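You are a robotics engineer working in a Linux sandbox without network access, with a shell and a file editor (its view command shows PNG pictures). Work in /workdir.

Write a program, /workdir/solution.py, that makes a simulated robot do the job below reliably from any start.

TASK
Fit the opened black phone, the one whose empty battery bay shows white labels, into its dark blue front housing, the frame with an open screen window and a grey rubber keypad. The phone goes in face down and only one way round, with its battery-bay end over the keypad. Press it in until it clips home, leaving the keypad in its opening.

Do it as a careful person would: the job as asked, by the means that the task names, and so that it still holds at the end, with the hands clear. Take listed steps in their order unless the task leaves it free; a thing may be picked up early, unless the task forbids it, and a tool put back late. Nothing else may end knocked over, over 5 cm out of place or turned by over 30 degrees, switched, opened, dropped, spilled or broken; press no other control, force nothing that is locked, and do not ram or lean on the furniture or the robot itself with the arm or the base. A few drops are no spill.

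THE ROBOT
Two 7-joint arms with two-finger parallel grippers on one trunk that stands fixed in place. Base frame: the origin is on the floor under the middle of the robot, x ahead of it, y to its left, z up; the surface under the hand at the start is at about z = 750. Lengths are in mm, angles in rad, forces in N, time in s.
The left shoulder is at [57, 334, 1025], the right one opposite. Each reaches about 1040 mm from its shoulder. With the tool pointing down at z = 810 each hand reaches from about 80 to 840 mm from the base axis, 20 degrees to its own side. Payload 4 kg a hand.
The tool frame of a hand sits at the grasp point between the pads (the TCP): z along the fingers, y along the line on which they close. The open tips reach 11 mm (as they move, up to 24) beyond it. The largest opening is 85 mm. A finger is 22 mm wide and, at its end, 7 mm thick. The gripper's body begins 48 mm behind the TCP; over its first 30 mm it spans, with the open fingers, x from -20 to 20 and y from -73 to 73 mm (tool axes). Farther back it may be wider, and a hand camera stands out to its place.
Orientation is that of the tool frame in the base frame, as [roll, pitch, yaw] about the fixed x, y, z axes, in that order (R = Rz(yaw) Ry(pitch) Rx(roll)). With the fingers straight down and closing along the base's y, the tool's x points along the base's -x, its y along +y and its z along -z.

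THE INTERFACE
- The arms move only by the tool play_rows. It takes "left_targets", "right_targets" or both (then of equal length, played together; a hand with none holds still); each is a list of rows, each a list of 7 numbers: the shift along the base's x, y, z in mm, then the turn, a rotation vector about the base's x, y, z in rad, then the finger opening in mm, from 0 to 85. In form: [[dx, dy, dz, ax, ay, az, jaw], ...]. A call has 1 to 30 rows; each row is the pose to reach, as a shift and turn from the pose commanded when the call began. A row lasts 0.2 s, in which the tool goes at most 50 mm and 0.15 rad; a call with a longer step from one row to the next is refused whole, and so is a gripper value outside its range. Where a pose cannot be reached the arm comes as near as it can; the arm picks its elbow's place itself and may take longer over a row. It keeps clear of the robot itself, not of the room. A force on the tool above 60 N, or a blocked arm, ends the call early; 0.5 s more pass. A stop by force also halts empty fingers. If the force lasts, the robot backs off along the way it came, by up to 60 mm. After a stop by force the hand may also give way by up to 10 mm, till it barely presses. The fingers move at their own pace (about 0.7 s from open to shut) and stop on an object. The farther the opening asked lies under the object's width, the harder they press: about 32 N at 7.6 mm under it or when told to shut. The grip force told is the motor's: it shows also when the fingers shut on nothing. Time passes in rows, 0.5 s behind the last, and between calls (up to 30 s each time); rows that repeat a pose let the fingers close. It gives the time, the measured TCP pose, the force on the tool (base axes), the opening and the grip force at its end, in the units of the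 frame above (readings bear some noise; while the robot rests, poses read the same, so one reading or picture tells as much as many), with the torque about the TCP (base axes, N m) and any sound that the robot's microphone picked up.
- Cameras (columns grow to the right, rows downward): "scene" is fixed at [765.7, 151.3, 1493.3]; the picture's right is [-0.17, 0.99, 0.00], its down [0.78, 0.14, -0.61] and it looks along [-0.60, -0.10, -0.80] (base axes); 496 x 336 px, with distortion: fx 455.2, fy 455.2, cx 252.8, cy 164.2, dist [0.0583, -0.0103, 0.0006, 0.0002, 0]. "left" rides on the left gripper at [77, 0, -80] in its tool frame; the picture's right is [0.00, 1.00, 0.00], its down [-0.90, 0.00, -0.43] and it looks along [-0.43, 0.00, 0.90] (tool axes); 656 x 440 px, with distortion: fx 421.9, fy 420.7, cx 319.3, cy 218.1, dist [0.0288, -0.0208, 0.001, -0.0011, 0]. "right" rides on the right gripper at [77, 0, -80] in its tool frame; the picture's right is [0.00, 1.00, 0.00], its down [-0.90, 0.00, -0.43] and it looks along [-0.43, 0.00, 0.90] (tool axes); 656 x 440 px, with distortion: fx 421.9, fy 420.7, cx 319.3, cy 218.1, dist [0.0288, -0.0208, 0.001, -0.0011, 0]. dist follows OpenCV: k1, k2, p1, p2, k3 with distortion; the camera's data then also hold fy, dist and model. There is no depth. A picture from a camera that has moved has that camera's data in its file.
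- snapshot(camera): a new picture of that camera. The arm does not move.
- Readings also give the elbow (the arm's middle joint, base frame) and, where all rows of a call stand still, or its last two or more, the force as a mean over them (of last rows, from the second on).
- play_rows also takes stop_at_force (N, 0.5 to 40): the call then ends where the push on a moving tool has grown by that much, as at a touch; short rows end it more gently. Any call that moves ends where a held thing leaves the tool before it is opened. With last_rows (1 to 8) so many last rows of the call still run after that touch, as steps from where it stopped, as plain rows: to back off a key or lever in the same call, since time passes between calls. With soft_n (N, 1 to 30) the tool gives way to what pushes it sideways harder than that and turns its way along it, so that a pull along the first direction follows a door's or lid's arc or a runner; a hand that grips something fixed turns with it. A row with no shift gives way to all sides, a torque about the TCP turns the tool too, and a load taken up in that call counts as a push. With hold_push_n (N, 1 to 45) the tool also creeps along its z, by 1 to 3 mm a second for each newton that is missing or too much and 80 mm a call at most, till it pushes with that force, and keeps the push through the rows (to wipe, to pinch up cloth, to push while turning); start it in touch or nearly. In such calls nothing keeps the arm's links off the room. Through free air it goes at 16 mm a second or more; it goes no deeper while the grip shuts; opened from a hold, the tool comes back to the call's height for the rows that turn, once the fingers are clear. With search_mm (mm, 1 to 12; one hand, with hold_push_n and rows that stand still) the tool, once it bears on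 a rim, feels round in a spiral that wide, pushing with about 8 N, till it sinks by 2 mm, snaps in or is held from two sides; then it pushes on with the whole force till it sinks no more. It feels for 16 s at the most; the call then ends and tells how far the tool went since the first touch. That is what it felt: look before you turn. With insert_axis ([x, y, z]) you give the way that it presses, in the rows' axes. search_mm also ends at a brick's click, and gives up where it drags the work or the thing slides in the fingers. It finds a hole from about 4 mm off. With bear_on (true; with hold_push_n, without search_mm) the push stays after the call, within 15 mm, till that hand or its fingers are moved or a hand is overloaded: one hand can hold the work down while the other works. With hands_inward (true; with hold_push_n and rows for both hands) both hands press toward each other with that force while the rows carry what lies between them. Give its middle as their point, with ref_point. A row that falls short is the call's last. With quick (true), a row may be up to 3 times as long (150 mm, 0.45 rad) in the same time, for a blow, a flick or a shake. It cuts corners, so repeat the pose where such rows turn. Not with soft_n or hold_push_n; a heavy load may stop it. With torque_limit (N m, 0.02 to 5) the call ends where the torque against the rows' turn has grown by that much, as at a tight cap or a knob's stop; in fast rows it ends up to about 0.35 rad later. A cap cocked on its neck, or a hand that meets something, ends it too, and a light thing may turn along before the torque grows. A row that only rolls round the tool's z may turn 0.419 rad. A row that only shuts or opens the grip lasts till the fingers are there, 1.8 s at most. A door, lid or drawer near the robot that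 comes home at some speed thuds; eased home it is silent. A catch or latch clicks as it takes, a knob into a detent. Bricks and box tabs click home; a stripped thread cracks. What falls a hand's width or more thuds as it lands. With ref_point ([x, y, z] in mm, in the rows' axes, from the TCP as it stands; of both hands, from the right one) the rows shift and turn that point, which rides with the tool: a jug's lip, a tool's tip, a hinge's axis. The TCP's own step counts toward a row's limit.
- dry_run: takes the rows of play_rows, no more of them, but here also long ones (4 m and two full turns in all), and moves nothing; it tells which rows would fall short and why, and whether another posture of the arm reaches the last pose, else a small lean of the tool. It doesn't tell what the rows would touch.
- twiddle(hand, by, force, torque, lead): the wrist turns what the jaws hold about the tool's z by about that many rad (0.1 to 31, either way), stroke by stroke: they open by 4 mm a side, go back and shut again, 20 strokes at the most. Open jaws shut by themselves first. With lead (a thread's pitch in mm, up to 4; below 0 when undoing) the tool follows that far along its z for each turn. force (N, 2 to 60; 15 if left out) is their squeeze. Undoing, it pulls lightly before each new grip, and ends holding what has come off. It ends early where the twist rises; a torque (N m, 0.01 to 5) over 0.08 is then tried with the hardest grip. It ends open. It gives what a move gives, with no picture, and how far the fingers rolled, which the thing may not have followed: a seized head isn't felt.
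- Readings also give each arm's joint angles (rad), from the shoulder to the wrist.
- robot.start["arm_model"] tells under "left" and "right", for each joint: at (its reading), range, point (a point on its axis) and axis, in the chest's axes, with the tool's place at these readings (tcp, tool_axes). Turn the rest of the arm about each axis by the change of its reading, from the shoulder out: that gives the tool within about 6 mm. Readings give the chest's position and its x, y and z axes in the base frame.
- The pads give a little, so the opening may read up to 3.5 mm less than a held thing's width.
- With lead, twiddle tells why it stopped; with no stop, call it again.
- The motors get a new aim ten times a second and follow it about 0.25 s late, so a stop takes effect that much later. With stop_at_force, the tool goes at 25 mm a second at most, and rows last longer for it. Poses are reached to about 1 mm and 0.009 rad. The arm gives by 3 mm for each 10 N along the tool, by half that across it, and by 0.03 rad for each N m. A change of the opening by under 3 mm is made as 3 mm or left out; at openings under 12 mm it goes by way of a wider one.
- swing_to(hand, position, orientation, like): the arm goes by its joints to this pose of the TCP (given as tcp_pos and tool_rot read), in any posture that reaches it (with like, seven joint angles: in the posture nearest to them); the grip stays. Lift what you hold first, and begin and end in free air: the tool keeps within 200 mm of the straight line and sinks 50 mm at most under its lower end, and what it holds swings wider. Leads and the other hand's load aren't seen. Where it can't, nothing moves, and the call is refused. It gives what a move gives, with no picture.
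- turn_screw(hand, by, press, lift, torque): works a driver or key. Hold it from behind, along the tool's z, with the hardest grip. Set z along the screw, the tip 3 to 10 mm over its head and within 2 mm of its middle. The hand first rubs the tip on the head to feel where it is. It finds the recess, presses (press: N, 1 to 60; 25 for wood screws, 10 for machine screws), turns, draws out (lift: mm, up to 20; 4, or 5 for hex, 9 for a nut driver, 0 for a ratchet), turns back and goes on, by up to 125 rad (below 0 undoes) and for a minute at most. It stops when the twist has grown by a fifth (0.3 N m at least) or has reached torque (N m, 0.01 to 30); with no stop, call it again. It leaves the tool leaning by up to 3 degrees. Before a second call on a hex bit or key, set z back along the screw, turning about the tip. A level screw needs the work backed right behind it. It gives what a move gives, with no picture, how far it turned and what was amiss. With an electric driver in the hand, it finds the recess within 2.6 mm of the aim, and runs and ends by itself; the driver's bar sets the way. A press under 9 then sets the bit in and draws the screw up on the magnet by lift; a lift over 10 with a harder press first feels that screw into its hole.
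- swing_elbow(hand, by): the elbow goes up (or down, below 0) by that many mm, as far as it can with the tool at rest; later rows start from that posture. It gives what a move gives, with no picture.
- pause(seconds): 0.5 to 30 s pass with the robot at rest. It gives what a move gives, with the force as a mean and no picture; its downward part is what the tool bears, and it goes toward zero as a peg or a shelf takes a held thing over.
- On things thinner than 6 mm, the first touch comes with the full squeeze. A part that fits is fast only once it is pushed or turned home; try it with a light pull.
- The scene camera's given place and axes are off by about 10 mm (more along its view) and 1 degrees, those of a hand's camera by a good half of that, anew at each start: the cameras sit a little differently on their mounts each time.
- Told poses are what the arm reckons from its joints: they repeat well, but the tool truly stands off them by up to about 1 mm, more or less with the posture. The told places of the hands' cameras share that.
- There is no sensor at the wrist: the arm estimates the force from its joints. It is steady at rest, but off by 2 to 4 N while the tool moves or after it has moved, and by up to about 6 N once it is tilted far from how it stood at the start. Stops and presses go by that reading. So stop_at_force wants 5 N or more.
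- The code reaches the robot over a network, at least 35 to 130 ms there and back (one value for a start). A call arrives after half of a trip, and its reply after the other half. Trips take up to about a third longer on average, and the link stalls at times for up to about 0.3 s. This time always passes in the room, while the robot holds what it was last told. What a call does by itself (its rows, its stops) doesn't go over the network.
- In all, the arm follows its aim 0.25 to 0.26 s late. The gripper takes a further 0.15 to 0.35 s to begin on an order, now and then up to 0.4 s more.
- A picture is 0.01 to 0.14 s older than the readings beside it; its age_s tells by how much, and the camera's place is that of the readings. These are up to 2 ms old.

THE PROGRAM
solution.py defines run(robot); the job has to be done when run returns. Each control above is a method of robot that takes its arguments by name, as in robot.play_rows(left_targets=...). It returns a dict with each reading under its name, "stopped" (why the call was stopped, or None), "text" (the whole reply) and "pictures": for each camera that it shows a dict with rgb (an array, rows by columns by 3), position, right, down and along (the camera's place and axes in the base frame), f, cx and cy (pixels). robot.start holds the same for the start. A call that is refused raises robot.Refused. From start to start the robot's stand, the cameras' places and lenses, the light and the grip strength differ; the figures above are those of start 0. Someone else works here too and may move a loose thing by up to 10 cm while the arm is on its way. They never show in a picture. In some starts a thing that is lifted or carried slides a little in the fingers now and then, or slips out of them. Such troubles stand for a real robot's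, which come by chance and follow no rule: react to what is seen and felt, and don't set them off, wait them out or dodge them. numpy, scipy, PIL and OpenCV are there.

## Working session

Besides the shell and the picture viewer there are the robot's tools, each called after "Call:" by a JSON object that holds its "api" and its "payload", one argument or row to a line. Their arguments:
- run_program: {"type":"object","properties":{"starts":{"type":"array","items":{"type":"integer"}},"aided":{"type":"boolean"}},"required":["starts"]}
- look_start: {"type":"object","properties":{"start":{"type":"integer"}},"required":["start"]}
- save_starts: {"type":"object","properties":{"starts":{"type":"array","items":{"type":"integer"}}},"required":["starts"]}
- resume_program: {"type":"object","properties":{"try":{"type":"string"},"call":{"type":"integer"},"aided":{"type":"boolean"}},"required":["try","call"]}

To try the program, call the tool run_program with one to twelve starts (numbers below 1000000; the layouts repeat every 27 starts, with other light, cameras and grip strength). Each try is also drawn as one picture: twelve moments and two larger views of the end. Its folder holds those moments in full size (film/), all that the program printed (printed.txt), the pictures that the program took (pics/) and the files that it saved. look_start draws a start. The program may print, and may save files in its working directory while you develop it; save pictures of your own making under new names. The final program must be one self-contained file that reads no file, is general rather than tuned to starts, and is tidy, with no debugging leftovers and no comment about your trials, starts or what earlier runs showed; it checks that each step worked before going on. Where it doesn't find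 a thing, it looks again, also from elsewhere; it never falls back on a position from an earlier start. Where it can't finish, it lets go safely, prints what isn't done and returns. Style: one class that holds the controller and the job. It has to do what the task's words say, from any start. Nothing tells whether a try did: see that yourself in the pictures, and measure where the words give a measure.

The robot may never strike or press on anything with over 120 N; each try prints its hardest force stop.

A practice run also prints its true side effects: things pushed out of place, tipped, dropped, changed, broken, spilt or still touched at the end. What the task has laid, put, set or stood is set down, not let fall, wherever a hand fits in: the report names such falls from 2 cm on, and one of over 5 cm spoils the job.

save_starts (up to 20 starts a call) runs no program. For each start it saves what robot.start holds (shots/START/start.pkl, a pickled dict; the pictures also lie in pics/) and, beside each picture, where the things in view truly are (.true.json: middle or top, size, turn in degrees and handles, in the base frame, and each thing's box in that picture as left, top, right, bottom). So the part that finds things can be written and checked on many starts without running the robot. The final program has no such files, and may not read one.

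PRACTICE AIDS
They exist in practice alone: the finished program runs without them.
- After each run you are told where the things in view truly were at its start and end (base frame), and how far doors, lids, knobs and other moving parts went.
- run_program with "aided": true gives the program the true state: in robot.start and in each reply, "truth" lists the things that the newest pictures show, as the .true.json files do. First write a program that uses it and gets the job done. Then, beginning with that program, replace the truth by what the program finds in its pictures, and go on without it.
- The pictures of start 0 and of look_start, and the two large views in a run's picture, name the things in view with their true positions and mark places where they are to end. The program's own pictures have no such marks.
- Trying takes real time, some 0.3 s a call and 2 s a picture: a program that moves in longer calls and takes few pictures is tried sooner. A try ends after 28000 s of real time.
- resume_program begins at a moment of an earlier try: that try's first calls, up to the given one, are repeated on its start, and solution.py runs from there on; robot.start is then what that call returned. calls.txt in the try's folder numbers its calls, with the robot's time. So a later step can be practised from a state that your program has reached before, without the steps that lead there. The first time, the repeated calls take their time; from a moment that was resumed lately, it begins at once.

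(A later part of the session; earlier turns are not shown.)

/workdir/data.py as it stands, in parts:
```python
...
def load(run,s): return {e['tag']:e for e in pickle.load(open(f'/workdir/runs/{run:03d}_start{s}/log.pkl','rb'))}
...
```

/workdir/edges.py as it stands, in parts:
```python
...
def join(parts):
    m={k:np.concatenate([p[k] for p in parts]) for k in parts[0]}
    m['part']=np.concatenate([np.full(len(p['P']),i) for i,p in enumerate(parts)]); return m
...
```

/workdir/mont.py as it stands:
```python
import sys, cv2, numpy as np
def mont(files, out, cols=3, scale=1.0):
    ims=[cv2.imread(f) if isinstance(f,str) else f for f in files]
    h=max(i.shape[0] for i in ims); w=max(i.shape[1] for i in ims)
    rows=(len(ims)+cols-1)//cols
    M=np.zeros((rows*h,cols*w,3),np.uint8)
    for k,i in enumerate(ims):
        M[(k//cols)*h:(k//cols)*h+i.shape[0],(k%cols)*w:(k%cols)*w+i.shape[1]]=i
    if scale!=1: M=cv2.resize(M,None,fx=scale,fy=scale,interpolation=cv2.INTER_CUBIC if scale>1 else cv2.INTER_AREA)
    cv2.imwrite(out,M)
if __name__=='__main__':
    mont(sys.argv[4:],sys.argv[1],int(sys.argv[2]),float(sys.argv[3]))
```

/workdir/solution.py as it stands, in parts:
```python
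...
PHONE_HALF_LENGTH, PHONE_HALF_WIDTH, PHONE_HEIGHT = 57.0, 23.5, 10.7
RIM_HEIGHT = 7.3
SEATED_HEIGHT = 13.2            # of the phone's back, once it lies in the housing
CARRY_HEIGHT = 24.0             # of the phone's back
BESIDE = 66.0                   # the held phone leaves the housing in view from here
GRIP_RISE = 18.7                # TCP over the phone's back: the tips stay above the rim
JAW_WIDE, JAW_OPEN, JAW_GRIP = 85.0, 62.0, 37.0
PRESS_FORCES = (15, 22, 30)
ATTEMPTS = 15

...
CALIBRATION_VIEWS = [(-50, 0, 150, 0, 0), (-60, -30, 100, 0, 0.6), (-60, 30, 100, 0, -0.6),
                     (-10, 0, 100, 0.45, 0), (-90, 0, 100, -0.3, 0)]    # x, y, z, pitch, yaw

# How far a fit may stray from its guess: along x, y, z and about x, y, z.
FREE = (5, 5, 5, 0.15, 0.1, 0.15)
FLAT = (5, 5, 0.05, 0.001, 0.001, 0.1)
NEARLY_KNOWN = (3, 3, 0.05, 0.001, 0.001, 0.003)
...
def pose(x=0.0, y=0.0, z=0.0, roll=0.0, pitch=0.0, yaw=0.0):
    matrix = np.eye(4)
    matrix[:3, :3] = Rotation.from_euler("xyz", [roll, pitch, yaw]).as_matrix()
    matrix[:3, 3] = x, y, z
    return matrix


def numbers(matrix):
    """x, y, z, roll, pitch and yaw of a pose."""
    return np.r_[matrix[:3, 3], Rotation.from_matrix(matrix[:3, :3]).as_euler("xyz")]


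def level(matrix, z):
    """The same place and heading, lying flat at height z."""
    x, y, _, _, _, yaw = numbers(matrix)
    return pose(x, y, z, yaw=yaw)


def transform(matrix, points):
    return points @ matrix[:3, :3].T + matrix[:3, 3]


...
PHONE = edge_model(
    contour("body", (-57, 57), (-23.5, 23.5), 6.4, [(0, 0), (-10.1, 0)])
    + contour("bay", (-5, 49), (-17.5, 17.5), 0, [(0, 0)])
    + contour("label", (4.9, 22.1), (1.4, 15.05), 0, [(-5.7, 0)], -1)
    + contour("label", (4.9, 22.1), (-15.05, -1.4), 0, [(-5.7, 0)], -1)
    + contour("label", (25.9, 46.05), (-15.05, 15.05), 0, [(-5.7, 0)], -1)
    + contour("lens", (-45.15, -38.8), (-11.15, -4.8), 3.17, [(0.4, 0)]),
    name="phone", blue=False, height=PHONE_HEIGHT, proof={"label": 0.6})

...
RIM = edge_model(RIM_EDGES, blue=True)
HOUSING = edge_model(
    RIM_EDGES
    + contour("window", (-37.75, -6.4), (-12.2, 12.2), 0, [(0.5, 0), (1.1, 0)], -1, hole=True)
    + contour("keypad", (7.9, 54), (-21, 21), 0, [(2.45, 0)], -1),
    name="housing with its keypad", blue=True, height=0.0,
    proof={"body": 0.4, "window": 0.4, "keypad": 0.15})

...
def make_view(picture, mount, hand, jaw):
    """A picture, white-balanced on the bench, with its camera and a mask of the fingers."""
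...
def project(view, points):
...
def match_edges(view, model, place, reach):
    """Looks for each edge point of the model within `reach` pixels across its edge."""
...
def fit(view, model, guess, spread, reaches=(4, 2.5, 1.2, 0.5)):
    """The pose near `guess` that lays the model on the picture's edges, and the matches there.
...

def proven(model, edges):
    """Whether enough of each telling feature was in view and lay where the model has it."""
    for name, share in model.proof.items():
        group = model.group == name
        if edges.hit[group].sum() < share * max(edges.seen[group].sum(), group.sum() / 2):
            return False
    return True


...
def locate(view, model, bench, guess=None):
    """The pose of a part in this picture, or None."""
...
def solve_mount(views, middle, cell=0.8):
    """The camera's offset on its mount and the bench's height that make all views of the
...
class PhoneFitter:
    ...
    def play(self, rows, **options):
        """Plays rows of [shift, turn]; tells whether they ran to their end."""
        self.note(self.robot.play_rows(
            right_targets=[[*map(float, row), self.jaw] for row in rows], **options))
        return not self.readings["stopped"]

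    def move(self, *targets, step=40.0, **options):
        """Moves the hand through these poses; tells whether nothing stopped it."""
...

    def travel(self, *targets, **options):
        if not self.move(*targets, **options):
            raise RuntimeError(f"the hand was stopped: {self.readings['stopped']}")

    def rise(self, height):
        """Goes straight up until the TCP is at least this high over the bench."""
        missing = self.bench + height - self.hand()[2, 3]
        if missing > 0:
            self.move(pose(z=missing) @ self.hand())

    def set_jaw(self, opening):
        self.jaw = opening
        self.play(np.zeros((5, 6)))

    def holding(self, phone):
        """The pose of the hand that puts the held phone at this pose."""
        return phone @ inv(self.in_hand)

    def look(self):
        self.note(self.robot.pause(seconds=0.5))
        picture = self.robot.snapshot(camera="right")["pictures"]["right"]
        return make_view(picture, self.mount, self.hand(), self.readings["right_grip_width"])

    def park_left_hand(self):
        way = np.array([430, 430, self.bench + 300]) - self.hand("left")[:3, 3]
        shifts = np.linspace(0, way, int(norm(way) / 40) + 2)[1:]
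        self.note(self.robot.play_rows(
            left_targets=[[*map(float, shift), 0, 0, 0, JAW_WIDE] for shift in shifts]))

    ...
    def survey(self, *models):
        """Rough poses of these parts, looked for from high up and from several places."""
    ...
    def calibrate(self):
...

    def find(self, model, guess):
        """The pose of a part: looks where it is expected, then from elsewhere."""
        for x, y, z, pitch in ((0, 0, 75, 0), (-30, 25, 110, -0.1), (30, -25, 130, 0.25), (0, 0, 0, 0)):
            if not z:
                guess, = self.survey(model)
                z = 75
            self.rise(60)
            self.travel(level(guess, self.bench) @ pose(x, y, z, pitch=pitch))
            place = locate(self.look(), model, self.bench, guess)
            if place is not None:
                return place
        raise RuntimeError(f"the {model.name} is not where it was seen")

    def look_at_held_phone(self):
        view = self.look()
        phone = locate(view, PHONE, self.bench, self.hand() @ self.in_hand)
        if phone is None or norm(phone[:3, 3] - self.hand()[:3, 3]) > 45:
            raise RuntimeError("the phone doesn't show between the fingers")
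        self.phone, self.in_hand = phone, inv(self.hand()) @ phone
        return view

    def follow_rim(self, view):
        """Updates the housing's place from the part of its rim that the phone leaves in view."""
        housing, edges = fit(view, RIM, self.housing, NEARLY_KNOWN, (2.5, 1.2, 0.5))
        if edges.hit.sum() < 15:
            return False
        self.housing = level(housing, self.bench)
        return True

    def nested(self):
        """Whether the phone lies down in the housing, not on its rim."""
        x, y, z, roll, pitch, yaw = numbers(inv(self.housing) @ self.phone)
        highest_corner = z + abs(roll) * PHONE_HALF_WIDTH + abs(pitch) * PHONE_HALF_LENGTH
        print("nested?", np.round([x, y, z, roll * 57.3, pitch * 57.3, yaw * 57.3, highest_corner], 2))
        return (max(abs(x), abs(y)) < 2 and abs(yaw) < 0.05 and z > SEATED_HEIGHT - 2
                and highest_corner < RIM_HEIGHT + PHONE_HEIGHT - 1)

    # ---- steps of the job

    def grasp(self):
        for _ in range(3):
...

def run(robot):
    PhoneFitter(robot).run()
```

Call:
{"api": "run_program", "payload": {
  "starts": [6,5,16]
}}

```text
start 6: the program ran to its end; ended at 61 s after 54 calls; force stops 0; side effects: none; picture: runs/011_start6/film.png
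truly, at the start (base frame, mm): phone front housing middle [410.0, 140.0, 754.0], turned 90.0 degrees; hot air station plug middle [510.0, 350.0, 783.0], turned 90.0 degrees; hot air heat knob middle [469.0, -252.0, 808.0], turned to -0.0 degrees (shut -120.0, open 120.0); hot air station middle [545.0, -266.0, 817.0], turned -90.0 degrees; charging hub plug middle [510.0, 447.0, 783.0], turned 90.0 degrees; yellow screwdriver middle [513.0, -28.0, 756.0], turned 87.0 degrees; hot air switch middle [474.0, -295.0, 807.0], turned to 12.0 degrees (shut 12.0, open -12.0); hot air handpiece middle [584.0, -188.0, 795.0], turned -180.0 degrees; red screwdriver middle [536.0, -38.0, 756.0], turned 98.0 degrees; opened keypad phone middle [410.0, 0.0, 756.0], turned 90.0 degrees; grey phone battery middle [545.0, 200.0, 753.0], turned 172.0 degrees; hot air cradle middle [593.0, -188.0, 780.0], turned 90.0 degrees; rubber keypad middle [441.0, 140.0, 751.0], turned 90.0 degrees; hot air station flex middle [513.0, 118.0, 757.0]; board brush middle [625.0, -20.0, 758.0], turned 94.0 degrees; blue phone battery middle [605.0, 175.0, 753.0], turned -160.0 degrees
truly, at the end (base frame, mm): phone front housing middle [410.0, 142.0, 754.0], turned 91.0 degrees; opened keypad phone middle [410.0, 142.0, 759.0], turned 91.0 degrees; rubber keypad middle [441.0, 143.0, 751.0], turned 91.0 degrees; hot air station flex middle [513.0, 118.0, 757.0]; parts tray middle [550.0, 95.0, 759.0], turned 92.0 degrees; grey phone battery middle [545.0, 200.0, 753.0], turned 172.0 degrees; blue phone battery middle [605.0, 175.0, 753.0], turned -160.0 degrees; hot air station plug middle [510.0, 350.0, 783.0], turned 90.0 degrees; yellow screwdriver middle [513.0, -28.0, 756.0], turned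 87.0 degrees; charging hub plug middle [510.0, 447.0, 783.0], turned 90.0 degrees; red screwdriver middle [536.0, -38.0, 756.0], turned 98.0 degrees; black phone charger middle [510.0, 544.0, 792.0], turned 90.0 degrees; board brush middle [625.0, -20.0, 758.0], turned 94.0 degrees; cream socket adaptor middle [739.0, 233.0, 841.0], turned 80.0 degrees; board shield middle [695.0, -30.0, 752.0], turned 93.0 degrees; steel power unit middle [730.0, 312.0, 786.0], turned 107.0 degrees
truly, parts that move: hot air heat knob turns from -120 (shut) to 120 (open) degrees: -0 at the start, -0 to -0 on the way, -0 at the end; hot air switch turns from 12 (shut) to -12 (open) degrees: 12 at the start, 12 to 12 on the way, 12 at the end
nested? [ 6.400e-01 -1.390e+02  1.146e+01 -9.600e-01 -1.000e-01  1.300e-01
  1.195e+01]
nested? [ 6.400e-01 -1.390e+02  1.146e+01 -9.600e-01 -1.000e-01  1.300e-01
  1.195e+01]
nested? [-0.63  0.47 14.28 -0.33  0.58  0.19 15.  ]
press 15 True [408.8, 143.1, 781.4] [-0.3, -2.3, 14.8] None
nested? [-0.71  0.29 14.46 -0.03  0.52  0.04 14.99]
pull 44 43
The phone is clipped into its housing.

start 5: the program ran to its end; ended at 244 s after 188 calls; force stops 0; side effects: housing was pushed out of place; keypad was pushed out of place; picture: runs/011_start5/film.png
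truly, at the start (base frame, mm): phone front housing middle [410.0, 90.0, 754.0], turned 90.0 degrees; hot air station plug middle [510.0, 300.0, 783.0], turned 90.0 degrees; hot air station middle [545.0, -316.0, 817.0], turned -90.0 degrees; hot air handpiece middle [584.0, -238.0, 795.0], turned -180.0 degrees; hot air heat knob middle [469.0, -302.0, 808.0], turned to -0.0 degrees (shut -120.0, open 120.0); red screwdriver middle [536.0, -88.0, 756.0], turned 98.0 degrees; yellow screwdriver middle [513.0, -78.0, 756.0], turned 87.0 degrees; hot air switch middle [474.0, -345.0, 807.0], turned to 12.0 degrees (shut 12.0, open -12.0); charging hub plug middle [510.0, 397.0, 783.0], turned 90.0 degrees; hot air cradle middle [593.0, -238.0, 780.0], turned 90.0 degrees; grey phone battery middle [545.0, 150.0, 753.0], turned 172.0 degrees; board brush middle [625.0, -70.0, 758.0], turned 94.0 degrees; rubber keypad middle [441.0, 90.0, 751.0], turned 90.0 degrees; opened keypad phone middle [410.0, -50.0, 756.0], turned 90.0 degrees; blue phone battery middle [605.0, 125.0, 753.0], turned -160.0 degrees; hot air station flex middle [513.0, 68.0, 757.0]
truly, at the end (base frame, mm): phone front housing middle [410.0, -49.0, 754.0], turned 90.0 degrees; hot air heat knob middle [469.0, -302.0, 808.0], turned to -0.0 degrees (shut -120.0, open 120.0); hot air switch middle [474.0, -345.0, 807.0], turned to 12.0 degrees (shut 12.0, open -12.0); black phone charger middle [510.0, 494.0, 792.0], turned 90.0 degrees; charging hub plug middle [510.0, 397.0, 783.0], turned 90.0 degrees; hot air station middle [545.0, -316.0, 817.0], turned -90.0 degrees; hot air station plug middle [510.0, 300.0, 783.0], turned 90.0 degrees; opened keypad phone middle [410.0, -49.0, 759.0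], turned 90.0 degrees; hot air handpiece middle [584.0, -238.0, 795.0], turned -180.0 degrees; yellow screwdriver middle [513.0, -78.0, 756.0], turned 87.0 degrees; rubber keypad middle [441.0, -49.0, 751.0], turned 90.0 degrees; red screwdriver middle [536.0, -88.0, 756.0], turned 98.0 degrees; hot air cradle middle [593.0, -238.0, 780.0], turned 90.0 degrees; board brush middle [625.0, -70.0, 758.0], turned 94.0 degrees; alcohol dispenser middle [700.0, 550.0, 784.0], turned 90.0 degrees; hot air station flex middle [513.0, 68.0, 757.0]
truly, parts that move: hot air heat knob turns from -120 (shut) to 120 (open) degrees: -0 at the start, -0 to -0 on the way, -0 at the end; hot air switch turns from 12 (shut) to -12 (open) degrees: 12 at the start, 12 to 12 on the way, 12 at the end
nested? [  -2.44 -138.55   10.39   -0.83    0.16    0.8    10.89]
nested? [  -2.44 -138.55   10.39   -0.83    0.16    0.8    10.89]
nested? [-0.47  0.47 13.96 -0.54 -0.31  0.17 14.48]
press 15 True [410.3, 92.5, 779.9] [-2.6, -2.4, 14.5] None
nested? [-0.09  0.43 12.89 -0.24 -0.23  0.12 13.21]
pull 40 42
Trying again: the housing is no longer where it was seen.
nested? [-2.0000e-02 -2.2000e-01  1.3670e+01  4.0000e-02  3.3000e-01 -1.7981e+02
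  1.4010e+01]
nested? [-2.0000e-02 -2.2000e-01  1.3670e+01  4.0000e-02  3.3000e-01 -1.7981e+02
  1.4010e+01]
Trying again: the housing is no longer where it was seen.
nested? [ 5.7900e+00  7.7000e-01  1.3780e+01 -3.0000e-02  3.6000e-01 -1.7851e+02
  1.4160e+01]
nested? [ 5.7900e+00  7.7000e-01  1.3780e+01 -3.0000e-02  3.6000e-01 -1.7851e+02
  1.4160e+01]
Trying again: the housing is no longer where it was seen.
nested? [-4.3200e+00  4.5300e+00  1.3420e+01 -1.2000e-01  2.6000e-01 -1.7749e+02
  1.3720e+01]
nested? [-4.3200e+00  4.5300e+00  1.3420e+01 -1.2000e-01  2.6000e-01 -1.7749e+02
  1.3720e+01]
Trying again: the housing is no longer where it was seen.
Not done: the housing with its keypad could not be found; the phone is not clipped into its housing.

start 16: the program ran to its end; ended at 393 s after 292 calls; force stops 0; side effects: keypad was pushed out of place; housing was pushed out of place; picture: runs/011_start16/film.png
truly, at the start (base frame, mm): phone front housing middle [410.0, 90.0, 754.0], turned 90.0 degrees; hot air station plug middle [510.0, 300.0, 783.0], turned 90.0 degrees; grey phone battery middle [545.0, 150.0, 753.0], turned 172.0 degrees; hot air heat knob middle [469.0, -302.0, 808.0], turned to -0.0 degrees (shut -120.0, open 120.0); yellow screwdriver middle [513.0, -78.0, 756.0], turned 87.0 degrees; cream socket adaptor middle [739.0, 183.0, 841.0], turned 80.0 degrees; hot air station flex middle [513.0, 68.0, 757.0]; blue phone battery middle [605.0, 125.0, 753.0], turned -160.0 degrees; opened keypad phone middle [410.0, -50.0, 756.0], turned 90.0 degrees; rubber keypad middle [441.0, 90.0, 751.0], turned 90.0 degrees; red screwdriver middle [536.0, -88.0, 756.0], turned 98.0 degrees; hot air station middle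 [545.0, -316.0, 817.0], turned -90.0 degrees; charging hub plug middle [510.0, 397.0, 783.0], turned 90.0 degrees; hot air handpiece middle [584.0, -238.0, 795.0], turned -180.0 degrees; parts tray middle [550.0, 45.0, 759.0], turned 92.0 degrees; hot air switch middle [474.0, -345.0, 807.0], turned to 12.0 degrees (shut 12.0, open -12.0)
truly, at the end (base frame, mm): phone front housing middle [411.0, -50.0, 754.0], turned 90.0 degrees; hot air heat knob middle [469.0, -302.0, 808.0], turned to -0.0 degrees (shut -120.0, open 120.0); hot air switch middle [474.0, -345.0, 807.0], turned to 12.0 degrees (shut 12.0, open -12.0); charging hub plug middle [510.0, 397.0, 783.0], turned 90.0 degrees; hot air station middle [545.0, -316.0, 817.0], turned -90.0 degrees; hot air station plug middle [510.0, 300.0, 783.0], turned 90.0 degrees; opened keypad phone middle [411.0, -50.0, 759.0], turned 90.0 degrees; hot air handpiece middle [584.0, -238.0, 795.0], turned -180.0 degrees; yellow screwdriver middle [513.0, -78.0, 756.0], turned 87.0 degrees; rubber keypad middle [442.0, -50.0, 751.0], turned 90.0 degrees; red screwdriver middle [536.0, -88.0, 756.0], turned 98.0 degrees; hot air cradle middle [593.0, -238.0, 780.0], turned 90.0 degrees; board brush middle [625.0, -70.0, 758.0], turned 94.0 degrees; alcohol dispenser middle [700.0, 550.0, 784.0], turned 90.0 degrees; hot air station flex middle [513.0, 68.0, 757.0]; parts tray middle [550.0, 45.0, 759.0], turned 92.0 degrees
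truly, parts that move: hot air heat knob turns from -120 (shut) to 120 (open) degrees: -0 at the start, -0 to -0 on the way, -0 at the end; hot air switch turns from 12 (shut) to -12 (open) degrees: 12 at the start, 12 to 12 on the way, 12 at the end
nested? [ 5.4000e-01 -1.3922e+02  1.0390e+01 -1.0400e+00 -1.0000e-01  1.2000e-01
  1.0920e+01]
nested? [ 5.4000e-01 -1.3922e+02  1.0390e+01 -1.0400e+00 -1.0000e-01  1.2000e-01
  1.0920e+01]
nested? [-0.4   0.21 14.53 -0.22  0.54  0.02 15.16]
press 15 True [409.2, 92.4, 780.0] [-2.8, 0.0, 14.2] None
nested? [-0.03  0.23 12.94 -0.1   0.02 -0.09 13.  ]
pull 48 53
Trying again: the housing is no longer where it was seen.
nested? [ 1.9600e+00 -8.0000e-02  1.3360e+01 -1.6000e-01  1.6000e-01 -1.7998e+02
  1.3590e+01]
nested? [ 1.9600e+00 -8.0000e-02  1.3360e+01 -1.6000e-01  1.6000e-01 -1.7998e+02
  1.3590e+01]
Trying again: the housing is no longer where it was seen.
nested? [ 3.2400e+00 -1.0000e-02  1.3360e+01 -1.7000e-01  6.0000e-02  1.7997e+02
  1.3490e+01]
nested? [ 3.2400e+00 -1.0000e-02  1.3360e+01 -1.7000e-01  6.0000e-02  1.7997e+02
  1.3490e+01]
Trying again: the phone slipped out of the fingers.
nested? [ 1.5000e+00  1.9450e+01  1.3530e+01 -2.7000e-01 -1.0000e-01  1.2735e+02
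  1.3730e+01]
nested? [ 1.5000e+00  1.9450e+01  1.3530e+01 -2.7000e-01 -1.0000e-01  1.2735e+02
  1.3730e+01]
Trying again: the housing is no longer where it was seen.
nested? [-3.9200e+00 -6.4000e-01  1.3470e+01 -1.7000e-01  8.0000e-02 -1.7896e+02
  1.3620e+01]
nested? [-3.9200e+00 -6.4000e-01  1.3470e+01 -1.7000e-01  8.0000e-02 -1.7896e+02
  1.3620e+01]
Trying again: the housing is no longer where it was seen.
nested? [-4.020e+00 -7.600e-01  1.345e+01 -2.500e-01  6.000e-02 -1.786e+02
  1.362e+01]
nested? [-4.020e+00 -7.600e-01  1.345e+01 -2.500e-01  6.000e-02 -1.786e+02
  1.362e+01]
Trying again: the phone slipped out of the fingers.
Trying again: the fingers didn't close on the phone's sides.
nested? [ -6.77 -45.81  14.61   0.41   0.35  40.93  15.12]
nested? [ -6.77 -45.81  14.61   0.41   0.35  40.93  15.12]
Trying again: the housing is no longer where it was seen.
nested? [-3.4800e+00 -5.7000e-01  1.3350e+01 -2.4000e-01  3.0000e-02 -1.7904e+02
  1.3480e+01]
nested? [-3.4800e+00 -5.7000e-01  1.3350e+01 -2.4000e-01  3.0000e-02 -1.7904e+02
  1.3480e+01]
Trying again: the housing is no longer where it was seen.
Not done: the housing with its keypad could not be found; the phone is not clipped into its housing.
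```

```bash
cd /workdir; ls runs/011_start5 runs/011_start5/pics | head -60; sed -n 1,70p runs/011_start5/calls.txt | cut -c1-170
```

```text
runs/011_start5:
calls.txt
film
film.png
pics
printed.txt
solution.py

runs/011_start5/pics:
000_left.json
000_left.png
000_right.json
000_right.png
000_scene.json
000_scene.png
004_right.json
004_right.png
008_right.json
008_right.png
011_right.json
011_right.png
015_right.json
015_right.png
018_right.json
018_right.png
022_right.json
022_right.png
025_right.json
025_right.png
029_right.json
029_right.png
032_right.json
032_right.png
037_right.json
037_right.png
040_right.json
040_right.png
044_right.json
044_right.png
047_right.json
047_right.png
051_right.json
051_right.png
054_right.json
054_right.png
058_right.json
058_right.png
061_right.json
061_right.png
074_right.json
074_right.png
078_right.json
078_right.png
081_right.json
081_right.png
085_right.json
085_right.png
088_right.json
088_right.png
092_right.json
1 1.8 s play_rows
2 3.7 s play_rows
3 4.8 s pause
4 4.8 s snapshot
5 10.8 s play_rows
6 11.8 s pause
7 11.8 s snapshot
8 13.4 s play_rows
9 14.5 s pause
10 14.5 s snapshot
11 17.1 s play_rows
12 18.2 s pause
13 18.2 s snapshot
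14 20.6 s play_rows
15 21.6 s pause
16 21.7 s snapshot
17 23.8 s play_rows
18 24.9 s pause
19 24.9 s snapshot
20 27.3 s play_rows
21 28.4 s pause
22 28.4 s snapshot
23 29.9 s play_rows
24 30.9 s pause
25 30.9 s snapshot
26 32.3 s play_rows
27 33.3 s pause
28 33.4 s snapshot
29 34.8 s play_rows
30 36.9 s play_rows
31 38.0 s pause
32 38.0 s snapshot
33 39.2 s play_rows
34 40.3 s pause
35 40.3 s snapshot
36 41.5 s play_rows
37 42.7 s pause
38 42.7 s snapshot
39 44.0 s play_rows
40 45.0 s pause
41 45.1 s snapshot
42 49.5 s play_rows
43 50.6 s pause
44 50.6 s snapshot
45 52.9 s play_rows
46 53.9 s pause
47 54.0 s snapshot
48 55.2 s play_rows
49 56.3 s pause
50 56.4 s snapshot
51 57.6 s play_rows
52 58.7 s pause
53 58.7 s snapshot
54 60.0 s play_rows
55 61.4 s play_rows
56 63.2 s play_rows
57 65.1 s play_rows
58 65.9 s play_rows
59 67.4 s play_rows
60 68.2 s play_rows
61 69.7 s play_rows
62 71.0 s play_rows
63 72.1 s pause
64 72.1 s snapshot
65 76.2 s play_rows
66 77.2 s pause
67 77.3 s snapshot
68 80.0 s play_rows
69 81.0 s pause
70 81.0 s snapshot
```

View /workdir/runs/011_start6/film.png

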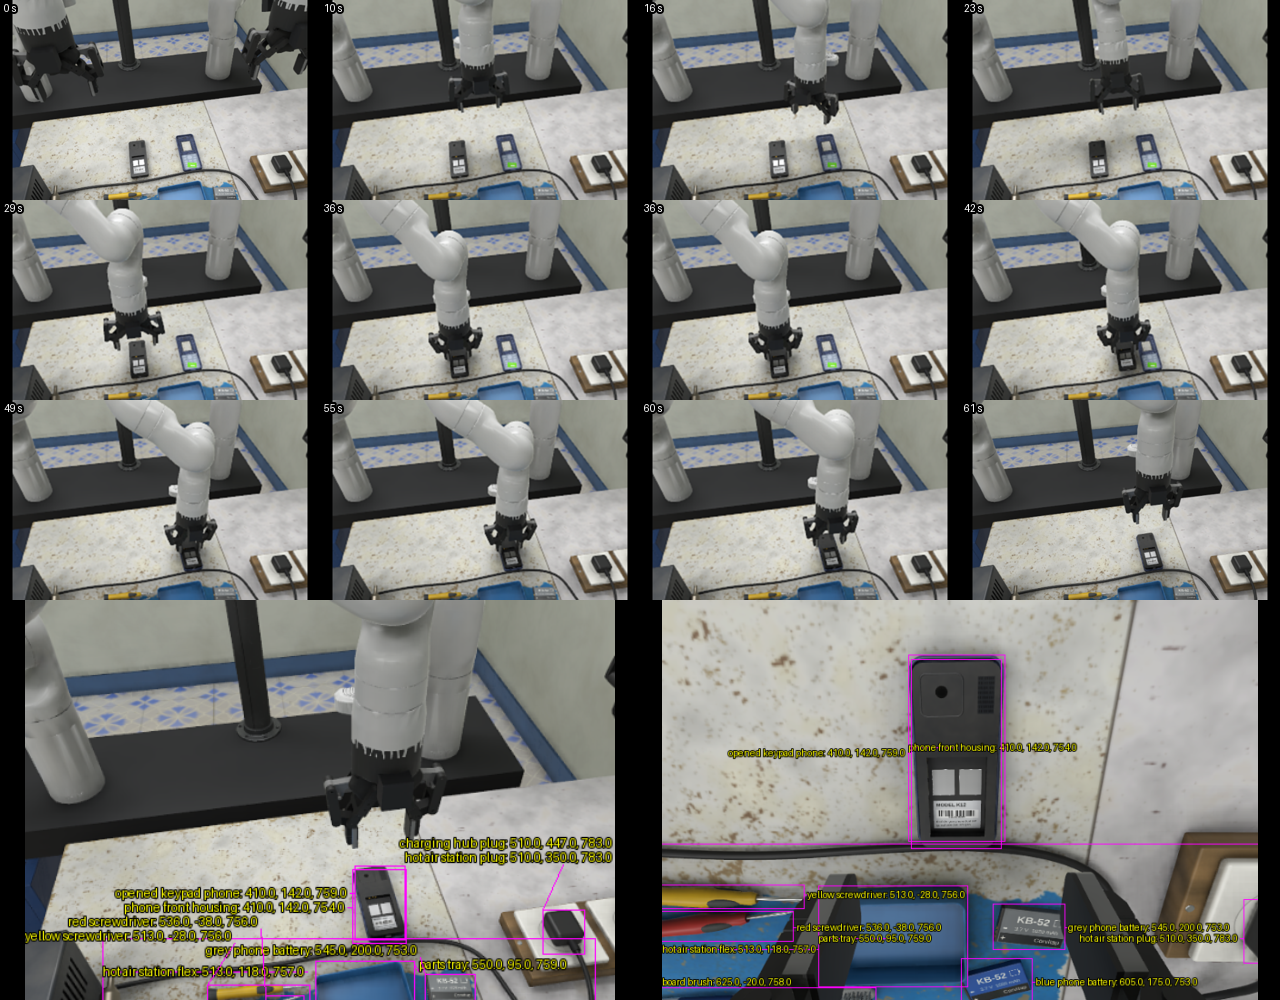

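```bash
cd /workdir; cat > off.py <<'E'
import solution as S, numpy as np, json, glob, cv2, pickle, os, time
from mont import mont
np.set_printoptions(suppress=True,linewidth=200,precision=2)
inv=np.linalg.inv
NOM=S.pose(77,0,-78.6,np.radians(-25.43),0,np.pi/2)
def pics(run,s):
    out={}
    for f in sorted(glob.glob(f'/workdir/runs/{run:03d}_start{s}/pics/*_right.png')):
        p=json.load(open(f[:-3]+'json')); p['rgb']=cv2.imread(f)[:,:,::-1]; out[int(os.path.basename(f).split('_')[0])]=p
    return out
def hand(p):
    T=np.eye(4); T[:3,:3]=S.Rotation.from_matrix(np.array([p['right'],p['down'],p['along']]).T).as_matrix(); T[:3,3]=p['position']
    return T@inv(NOM)@S.pose(pitch=np.pi)
def view(p,mount=np.eye(4),jaw=85): return S.make_view(p,mount,hand(p),jaw)
def cal(P):
    ks=list(P)[2:7]; vs=[view(P[k]) for k in ks]
    return S.solve_mount(vs,hand(P[ks[0]])[:3,3]+[50,0,0])
def six(T): n=S.numbers(T); n[3:]*=57.3; return n
def shares(m,ed): return {str(g):'%d/%d'%(ed.hit[m.group==g].sum(),ed.seen[m.group==g].sum()) for g in dict.fromkeys(m.group)}
def overlay(p,v,items,k=2):
    im=cv2.resize(np.ascontiguousarray(p['rgb'][:,:,::-1]),None,fx=k,fy=k,interpolation=cv2.INTER_CUBIC)
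    for m,T in items:
        e=S.match_edges(v,m,T,2); px=S.project(v,S.transform(T,e.points))
        for q,h,s in zip(px,e.hit,e.seen):
            if s: cv2.circle(im,tuple(np.round(((q+.5)*k-.5)*16).astype(int)),24,(0,255,0) if h else (0,0,255),-1,cv2.LINE_AA,4)
    return im
def label(p,t):
    im=np.ascontiguousarray(p['rgb'][:,:,::-1]).copy(); cv2.putText(im,str(t),(8,28),0,.9,(0,0,255),2); return im
E
python - <<'E'
from off import *
P=pics(11,5); print(list(P))
for k in list(P)[7:20]: print(k,six(hand(P[k])))
mont([label(P[k],k) for k in list(P)[10:19]],'tmp/a.png',3,.9)
E
```

```text
[0, 4, 8, 11, 15, 18, 22, 25, 29, 32, 37, 40, 44, 47, 51, 54, 58, 61, 74, 78, 81, 85, 88, 92, 97, 100, 105, 118, 122, 125, 129, 132, 136, 139, 144, 147, 152, 164, 168, 171, 174, 179, 182, 187, 200, 203, 207, 210, 213, 217]
25 [410.6   86.87 823.2    0.38  -0.08   0.56]
29 [411.86 -50.59 823.56  -0.21  -0.04   0.52]
32 [410.62 -48.29 797.44  -1.14   0.2   -0.02]
37 [410.63 -48.25 777.55  -1.19   0.28   0.51]
40 [410.01 -48.57 791.01  -0.21  -0.01   0.53]
44 [412.88  24.49 791.69  -0.26   0.01  -0.56]
47 [410.92  91.01 791.69  -3.55  -1.2   -0.09]
51 [409.85  92.14 780.95  -0.81  -0.25   0.04]
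54 [410.34  92.83 780.03  -0.55  -0.17   0.07]
58 [409.83  91.56 782.53  -0.37  -0.02   0.05]
61 [410.83  27.19 790.83  -0.36  -0.02   0.06]
74 [ 369.68   20.69 1020.07   -0.23   -0.27    0.  ]
78 [370.27 120.32 969.37   0.03   0.02  -0.1 ]
```

View /workdir/tmp/a.png

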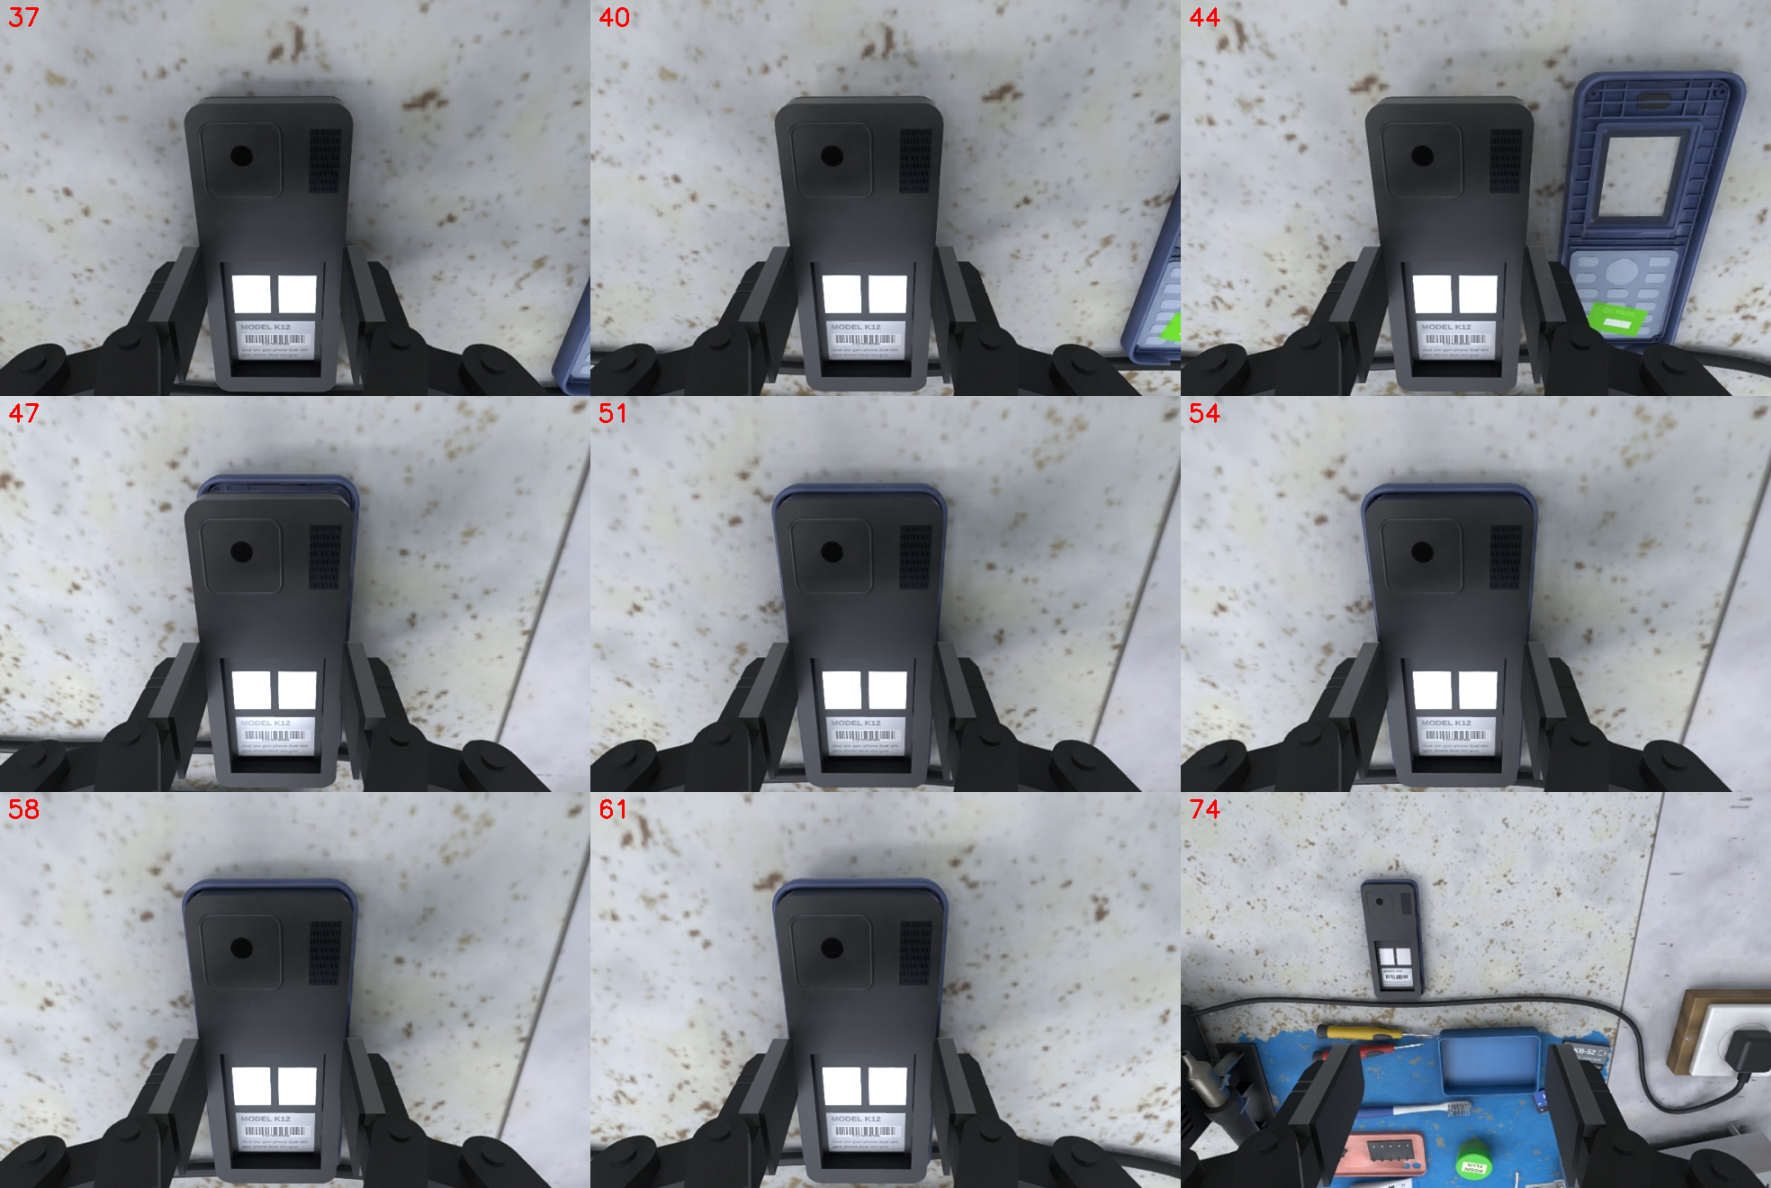

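```bash
cd /workdir; cp solution.py clean.py; python - <<'E'
s=open('clean.py').read()
def rep(a,b):
    global s
    assert s.count(a)==1,(s.count(a),a); s=s.replace(a,b)
rep('PRESS_FORCES = (15, 22, 30)\n','PRESS_FORCES = (15, 22, 30)     # N\nARM_STIFFNESS = 1.8             # N per mm, along the fingers\n')
rep('proof={"label": 0.6}','proof={"label": 0.75}')
rep('proof={"body": 0.4, "window": 0.4, "keypad": 0.15}','proof={"body": 0.5, "window": 0.7, "keypad": 0.4}')
rep('''    def travel(self, *targets, **options):
        if not self.move(*targets, **options):
            raise RuntimeError(f"the hand was stopped: {self.readings['stopped']}")
''','''    def travel(self, target, **options):
        """Moves the hand through free air and makes sure that it gets there."""
        for _ in range(3):
            if not self.move(target, **options):
                raise RuntimeError(f"the hand was stopped ({self.readings['stopped']})")
            if norm((self.hand() - target)[:3, 3]) < 3:
                return
        raise RuntimeError("the hand falls short of its aim")
''')
a=s.index('    def find(self, model, guess):'); b=s.index('def run(robot):')
s=s[:a]+'''    def find(self, model, guess):
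        """A part's pose and the view that gave it: looks where the part is expected, then
        from elsewhere, and at last surveys the bench again."""
        for surveyed in (False, True):
            if surveyed:
                guess, = self.survey(model)
            for x, y, z, pitch in CLOSE_VIEWS:
                self.rise(60)
                self.travel(level(guess, self.bench) @ pose(x, y, z, pitch=pitch))
                view = self.look()
                place = locate(view, model, self.bench, guess)
                if place is not None:
                    return place, view
        raise RuntimeError(f"the {model.name} is not where it was seen")

    def look_at_held_phone(self):
        view = self.look()
        phone = locate(view, PHONE, self.bench, self.hand() @ self.in_hand)
        if phone is None or norm((phone - self.hand())[:3, 3]) > 45:
            raise RuntimeError("the phone doesn't show between the fingers")
        self.phone, self.in_hand = phone, inv(self.hand()) @ phone
        return view

    def follow_rim(self, view, guess):
        """Places the housing by the part of its rim that the phone leaves in view."""
        housing, hits = fit_rim(view, guess)
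        if hits:
            self.housing = level(housing, self.bench)
        return hits > 0

    def nested(self, view):
        """Whether the phone lies down in the housing, not on its rim or elsewhere."""
        _, _, z, roll, pitch, _ = numbers(self.phone)
        spread = abs(roll) * PHONE_HALF_WIDTH + abs(pitch) * PHONE_HALF_LENGTH
        sunk = (z - self.bench - spread > SEATED_HEIGHT - 2
                and z - self.bench + spread < RIM_HEIGHT + PHONE_HEIGHT - 1)
        return (sunk and self.follow_rim(view, level(self.phone, self.bench))
                and norm((self.housing - self.phone)[:2, 3]) < 2)

    # ---- steps of the job

    def grasp(self):
        """Takes the phone by its long sides; tells whether it already lies in the housing."""
        self.jaw = JAW_OPEN
        for _ in range(3):
            expected = self.phone
            self.travel(expected @ pose(z=GRIP_RISE + 20))
            phone = locate(self.look(), PHONE, self.bench, expected)
            if phone is None:
                break
            self.phone = phone
            if norm((phone - expected)[:3, 3]) > 4:
                continue
            if not self.move(phone @ pose(z=GRIP_RISE), step=5, stop_at_force=8):
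                raise RuntimeError("the fingers met something beside the phone")
            self.set_jaw(JAW_GRIP)
            if abs(self.readings["right_grip_width"] - 2 * PHONE_HALF_WIDTH) > 2.5:
                raise RuntimeError("the fingers didn't close on the phone's sides")
            self.in_hand = pose(z=-GRIP_RISE)
            if self.rest is None:
                self.rest = phone
            return self.nested(self.look_at_held_phone())
        raise RuntimeError("the phone is no longer where it was seen")

    def lift(self):
        """Lifts the phone a little; tells whether the housing came along, clipped to it."""
        height = max(self.bench + CARRY_HEIGHT, self.phone[2, 3] + 8)
        self.travel(self.holding(level(self.phone, height)), step=5)
        view = self.look_at_held_phone()
        _, carried = fit_rim(view, self.phone @ pose(z=-SEATED_HEIGHT))
        _, left_behind = fit_rim(view, level(self.phone, self.bench))
        return carried > left_behind

    def measure_housing(self):
        """Holds the phone beside the housing to see all of it, the keypad included."""
        side = np.copysign(BESIDE, (inv(self.housing) @ self.rest)[1, 3])
        self.travel(self.holding(self.housing @ pose(0, side, CARRY_HEIGHT)), step=25)
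        view = self.look_at_held_phone()
        housing = locate(view, HOUSING, self.bench, self.housing)
        if housing is None:
            self.housing = None
            raise RuntimeError("the housing is no longer where it was seen")
        self.housing = level(fit(view, HOUSING, level(housing, self.bench), FLAT)[0], self.bench)

    def corner_at(self, x, y, z, roll=0.0, pitch=0.0):
        """The hand's pose that tips the phone down to one corner of its lens end, with that
        corner shifted by x and y from its place in the housing and z above the rim."""
        corner = pose(-PHONE_HALF_LENGTH, PHONE_HALF_WIDTH)
        return self.holding(self.housing @ corner @ pose(x, y, RIM_HEIGHT + z, -roll, -pitch)
                            @ inv(corner) @ pose(z=PHONE_HEIGHT))

    def insert(self):
        """Puts one corner in first, lays the phone against the end wall and then against the
        side wall, which lines the light housing up with it, and lowers the rest.
        Tells whether the phone went in."""
        inset, roll, pitch = 1.2, 0.06, 0.027
        self.travel(self.corner_at(inset, -inset, 4, roll, pitch), step=25)
        if not self.follow_rim(self.look_at_held_phone(), self.housing):
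            return False
        self.move(self.corner_at(inset, -inset, -2.0, roll, pitch),
                  self.corner_at(-1.0, -inset, -2.0, roll, pitch),
                  self.corner_at(-1.6, -inset, -2.0, roll),
                  self.corner_at(-1.6, 1.0, -2.0, roll),
                  self.corner_at(-1.6, 1.6, -2.4),
                  self.corner_at(-1.6, 1.6, -4.3), step=1.0, stop_at_force=12)
        return self.nested(self.look_at_held_phone())

    def press(self):
        """Presses harder and harder until the clips are heard, then takes the push off."""
        self.snapped = False
        for force in PRESS_FORCES:
            self.play(np.zeros((8, 6)), hold_push_n=force)
            if self.snapped:
                break
        self.ease_off()

    def ease_off(self):
        slack = max(self.readings["right_contact_force"][2] - 2, 0) / ARM_STIFFNESS
        self.play(np.linspace(0, (0, 0, slack, 0, 0, 0), 4)[1:])

    def set_down(self, place):
        """Lowers the held phone to this pose and lets go of it."""
        if not self.move(self.holding(pose(z=-0.5) @ place), step=3, stop_at_force=8):
            self.ease_off()
        self.let_go()

    def let_go(self):
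        if self.in_hand is not None:
            self.phone, self.in_hand = self.hand() @ self.in_hand, None
        self.set_jaw(JAW_OPEN)
        self.rise(60)

    def recover(self):
        """Ends with an empty hand above the bench. A phone that is held in the air is first
        laid back where it lay."""
        try:
            if self.in_hand is not None and (
                    (self.hand() @ self.in_hand)[2, 3] > self.bench + RIM_HEIGHT + PHONE_HEIGHT):
                self.rise(CARRY_HEIGHT + GRIP_RISE)
                self.move(self.holding(level(self.rest, self.bench + CARRY_HEIGHT)), step=25)
                self.set_down(self.rest)
        except RuntimeError as setback:
            print(f"While it was being laid down, {setback}.")
        self.let_go()

    def attempt(self):
        self.phone, view = self.find(PHONE, level(self.phone, self.bench + PHONE_HEIGHT))
        if self.housing is None and not self.nested(view):
            self.housing = level(self.find(HOUSING, *self.survey(HOUSING))[0], self.bench)
        nested = self.grasp()
        for _ in range(4):
            if nested:
                self.press()
            if self.lift():
                break
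            self.measure_housing()
            nested = self.insert()
        else:
            raise RuntimeError("the phone didn't clip into the housing")
        self.set_down(level(self.phone, self.bench + SEATED_HEIGHT))
        self.phone, view = self.find(PHONE, self.phone)
        if not self.nested(view):
            raise RuntimeError("the phone doesn't lie flat in the housing")

    def run(self):
        try:
            self.park_left_hand()
            self.phone, self.housing = self.survey(PHONE, HOUSING)
            self.calibrate()
            self.housing = level(self.find(HOUSING, self.housing)[0], self.bench)
            for _ in range(ATTEMPTS):
                try:
                    self.attempt()
                    print("The phone is clipped into its housing.")
                    break
                except (RuntimeError, self.robot.Refused) as setback:
                    print(f"Trying again: {setback}.")
                    self.recover()
            else:
                print("Not done: the phone is not clipped into its housing.")
        except (LookupError, RuntimeError) as reason:
            print(f"Not done: {reason}; the phone is not clipped into its housing.")
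        self.rise(150)


'''+s[b:]
rep('''# x, y, z, pitch, yaw
''','''# x, y, z, pitch, yaw
CLOSE_VIEWS = [(0, 0, 75, 0), (-30, 25, 110, -0.1), (30, -25, 130, 0.25)]    # x, y, z, pitch
''')
rep('''def proven(model, edges):''','''def fit_rim(view, guess):
    """The housing's pose near `guess`, by its rim alone, and how many edge points bear it
    out: 0 where they are too few to count."""
    place, edges = fit(view, RIM, guess, NEARLY_KNOWN, (2.5, 1.2, 0.5))
    hits = edges.hit.sum()
    return place, hits if hits >= 18 else 0


def proven(model, edges):''')
open('clean.py','w').write(s)
E
cat > dev.py <<'E'


def _six(T):
    n = numbers(T); n[3:] *= 57.3
    return " ".join("%.1f" % v for v in n)
_fit_rim = fit_rim
_log = []
def fit_rim(view, guess):
    place, edges = fit(view, RIM, guess, NEARLY_KNOWN, (2.5, 1.2, 0.5))
    _log.append("rim%d" % edges.hit.sum())
    return _fit_rim(view, guess)
def _wrap(name):
    f = getattr(PhoneFitter, name)
    def g(self, *a, **k):
        _log.clear()
        r = f(self, *a, **k)
        rel = _six(inv(self.housing) @ self.phone) if self.housing is not None else ""
        extra = "snap=%s" % self.snapped if name in ("press", "insert") else ""
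        if name == "grasp": extra = "G " + _six(self.in_hand)
        print("%.0f" % self.readings["time"], name, r, rel, *_log, extra)
        return r
    setattr(PhoneFitter, name, g)
for _n in ("grasp", "lift", "insert", "press"):
    _wrap(_n)
E
cat clean.py dev.py > solution.py
python - <<'E'
from off import *
for s in (5,16,6):
    P=pics(11,s); mount,z=cal(P); ks=list(P)
    for k in ks[7:22]:
        v=view(P[k],mount,85 if hand(P[k])[2,3]>800 else 46.5); out=[]
        G=hand(P[k])@S.pose(z=-18.7) if hand(P[k])[2,3]<795 else None
        p=S.locate(v,S.PHONE,z,G); h=S.locate(v,S.HOUSING,z)
        if p is not None: out+=['P',six(p),shares(S.PHONE,S.match_edges(v,S.PHONE,p,2))['label'],'rim',S.fit_rim(v,p@S.pose(z=-13.2))[1],S.fit_rim(v,S.level(p,z))[1]]
        if h is not None: out+=['H',six(h),*shares(S.HOUSING,S.match_edges(v,S.HOUSING,h,2)).values()]
        print(s,k,*out)
E
```

```text
5 25 H [410.46  90.39 747.77   0.    -0.05   0.22] 112/117 39/46 74/74
5 29 P [410.21 -49.35 758.85  -1.15   0.04   0.28] 84/84 rim 0 0
5 32 P [410.19 -49.17 758.96  -1.12   0.16   0.23] 84/84 rim 0 0
5 37 P [410.08 -48.91 759.    -0.83   0.16   0.86] 84/84 rim 0 0
5 40 P [409.56 -48.92 772.43   0.11  -0.18   0.89] 84/84 rim 0 0
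5 44 P [412.42  24.14 773.11   0.03  -0.16  -0.21] 84/84 rim 0 0 H [410.29  90.46 748.12   0.16   0.08   0.28] 87/88 46/46 31/31
5 47 P [410.79  89.59 773.26  -3.09  -1.27   0.23] 84/84 rim 34 45
5 51 P [409.35  91.59 762.57  -0.53  -0.31   0.41] 84/84 rim 41 45
5 54 P [409.93  92.37 761.5   -0.24  -0.23   0.44] 84/84 rim 61 61
5 58 P [409.19  91.15 764.3   -0.11   0.11   0.45] 84/84 rim 41 42
5 61 P [410.15  26.78 772.64  -0.08   0.14   0.48] 84/84 rim 41 42
5 74 P [409.2  -48.33 765.66   0.14   1.68   0.06] 84/84 rim 68 70
5 78 P [411.5  -50.35 760.36   1.85  -0.71   0.96] 84/84 rim 69 69
5 81 P [408.59 -49.73 766.91   0.06   2.35   0.63] 84/84 rim 60 65
5 85 P [410.27 -48.72 764.8   -0.09   1.23   0.16] 84/84 rim 35 34
16 27 H [410.52  89.99 747.69  -0.5    0.07  -0.34] 115/117 45/46 71/74
16 30 P [410.22 -49.75 758.96  -1.22   0.09  -0.28] 84/84 rim 0 0
16 34 P [410.34 -49.56 758.88  -1.41   0.04  -0.29] 84/84 rim 0 0
16 39 P [410.22 -49.23 758.71  -1.04  -0.1   -0.23] 84/84 rim 0 0
16 42 P [409.85 -49.91 772.19  -0.11   0.05  -0.25] 84/84 rim 0 0
16 46 P [409.75  24.63 772.42   0.21   0.17  -0.23] 84/84 rim 0 0 H [410.48  90.03 747.8   -0.06  -0.09  -0.32] 84/85 46/46 28/29
16 49 P [411.62  89.18 772.87  -3.51  -1.8   -0.34] 84/84 rim 38 44
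16 53 P [408.61  91.61 762.88  -0.23   0.56  -0.27] 84/84 rim 36 40
16 56 P [409.29  92.62 761.26  -0.1    0.03  -0.24] 84/84 rim 60 60
16 60 P [408.91  91.49 763.58  -0.15   0.27  -0.27] 84/84 rim 37 53
16 63 P [408.33  26.44 772.64  -0.01   0.13  -0.33] 84/84 rim 44 42
16 75 P [409.29 -49.8  765.31  -0.37   1.69  -0.76] 84/84 rim 68 67
16 79 P [410.1  -51.62 760.55   1.4   -0.81   0.21] 84/84 rim 69 69
16 83 P [409.46 -51.14 765.41   0.23   1.62  -0.13] 84/84 rim 62 65
16 86 P [409.99 -49.21 765.43   0.69   1.11  -0.53] 84/84 rim 35 35
6 25 H [409.64 141.04 749.22  -0.16   0.03  -0.43] 111/117 46/46 73/74
6 29 P [409.55   1.01 760.17  -1.29  -0.    -0.37] 84/84 rim 0 0
6 32 P [409.46   1.4  760.13  -1.23   0.08  -0.36] 84/84 rim 0 0
6 37 P [409.26   2.04 760.16  -0.96  -0.1   -0.29] 84/84 rim 0 0
6 40 P [409.58   1.9  772.32  -0.1    0.25  -0.26] 84/84 rim 0 0
6 44 P [409.01  74.8  773.17   0.02  -0.23  -0.38] 84/84 rim 0 0 H [410.1  140.69 749.2    0.01  -0.03  -0.33] 70/73 46/46 29/30
6 47 P [410.82 140.71 773.31  -3.25  -1.53  -0.37] 84/84 rim 19 28
6 51 P [408.35 143.12 762.97  -0.33   0.58   0.22] 84/84 rim 44 50
6 54 P [408.64 144.18 763.15  -0.02   0.52   0.16] 84/84 rim 40 47
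6 58 P [408.6  143.03 764.11   0.06   0.03   0.13] 84/84 rim 38 43
```

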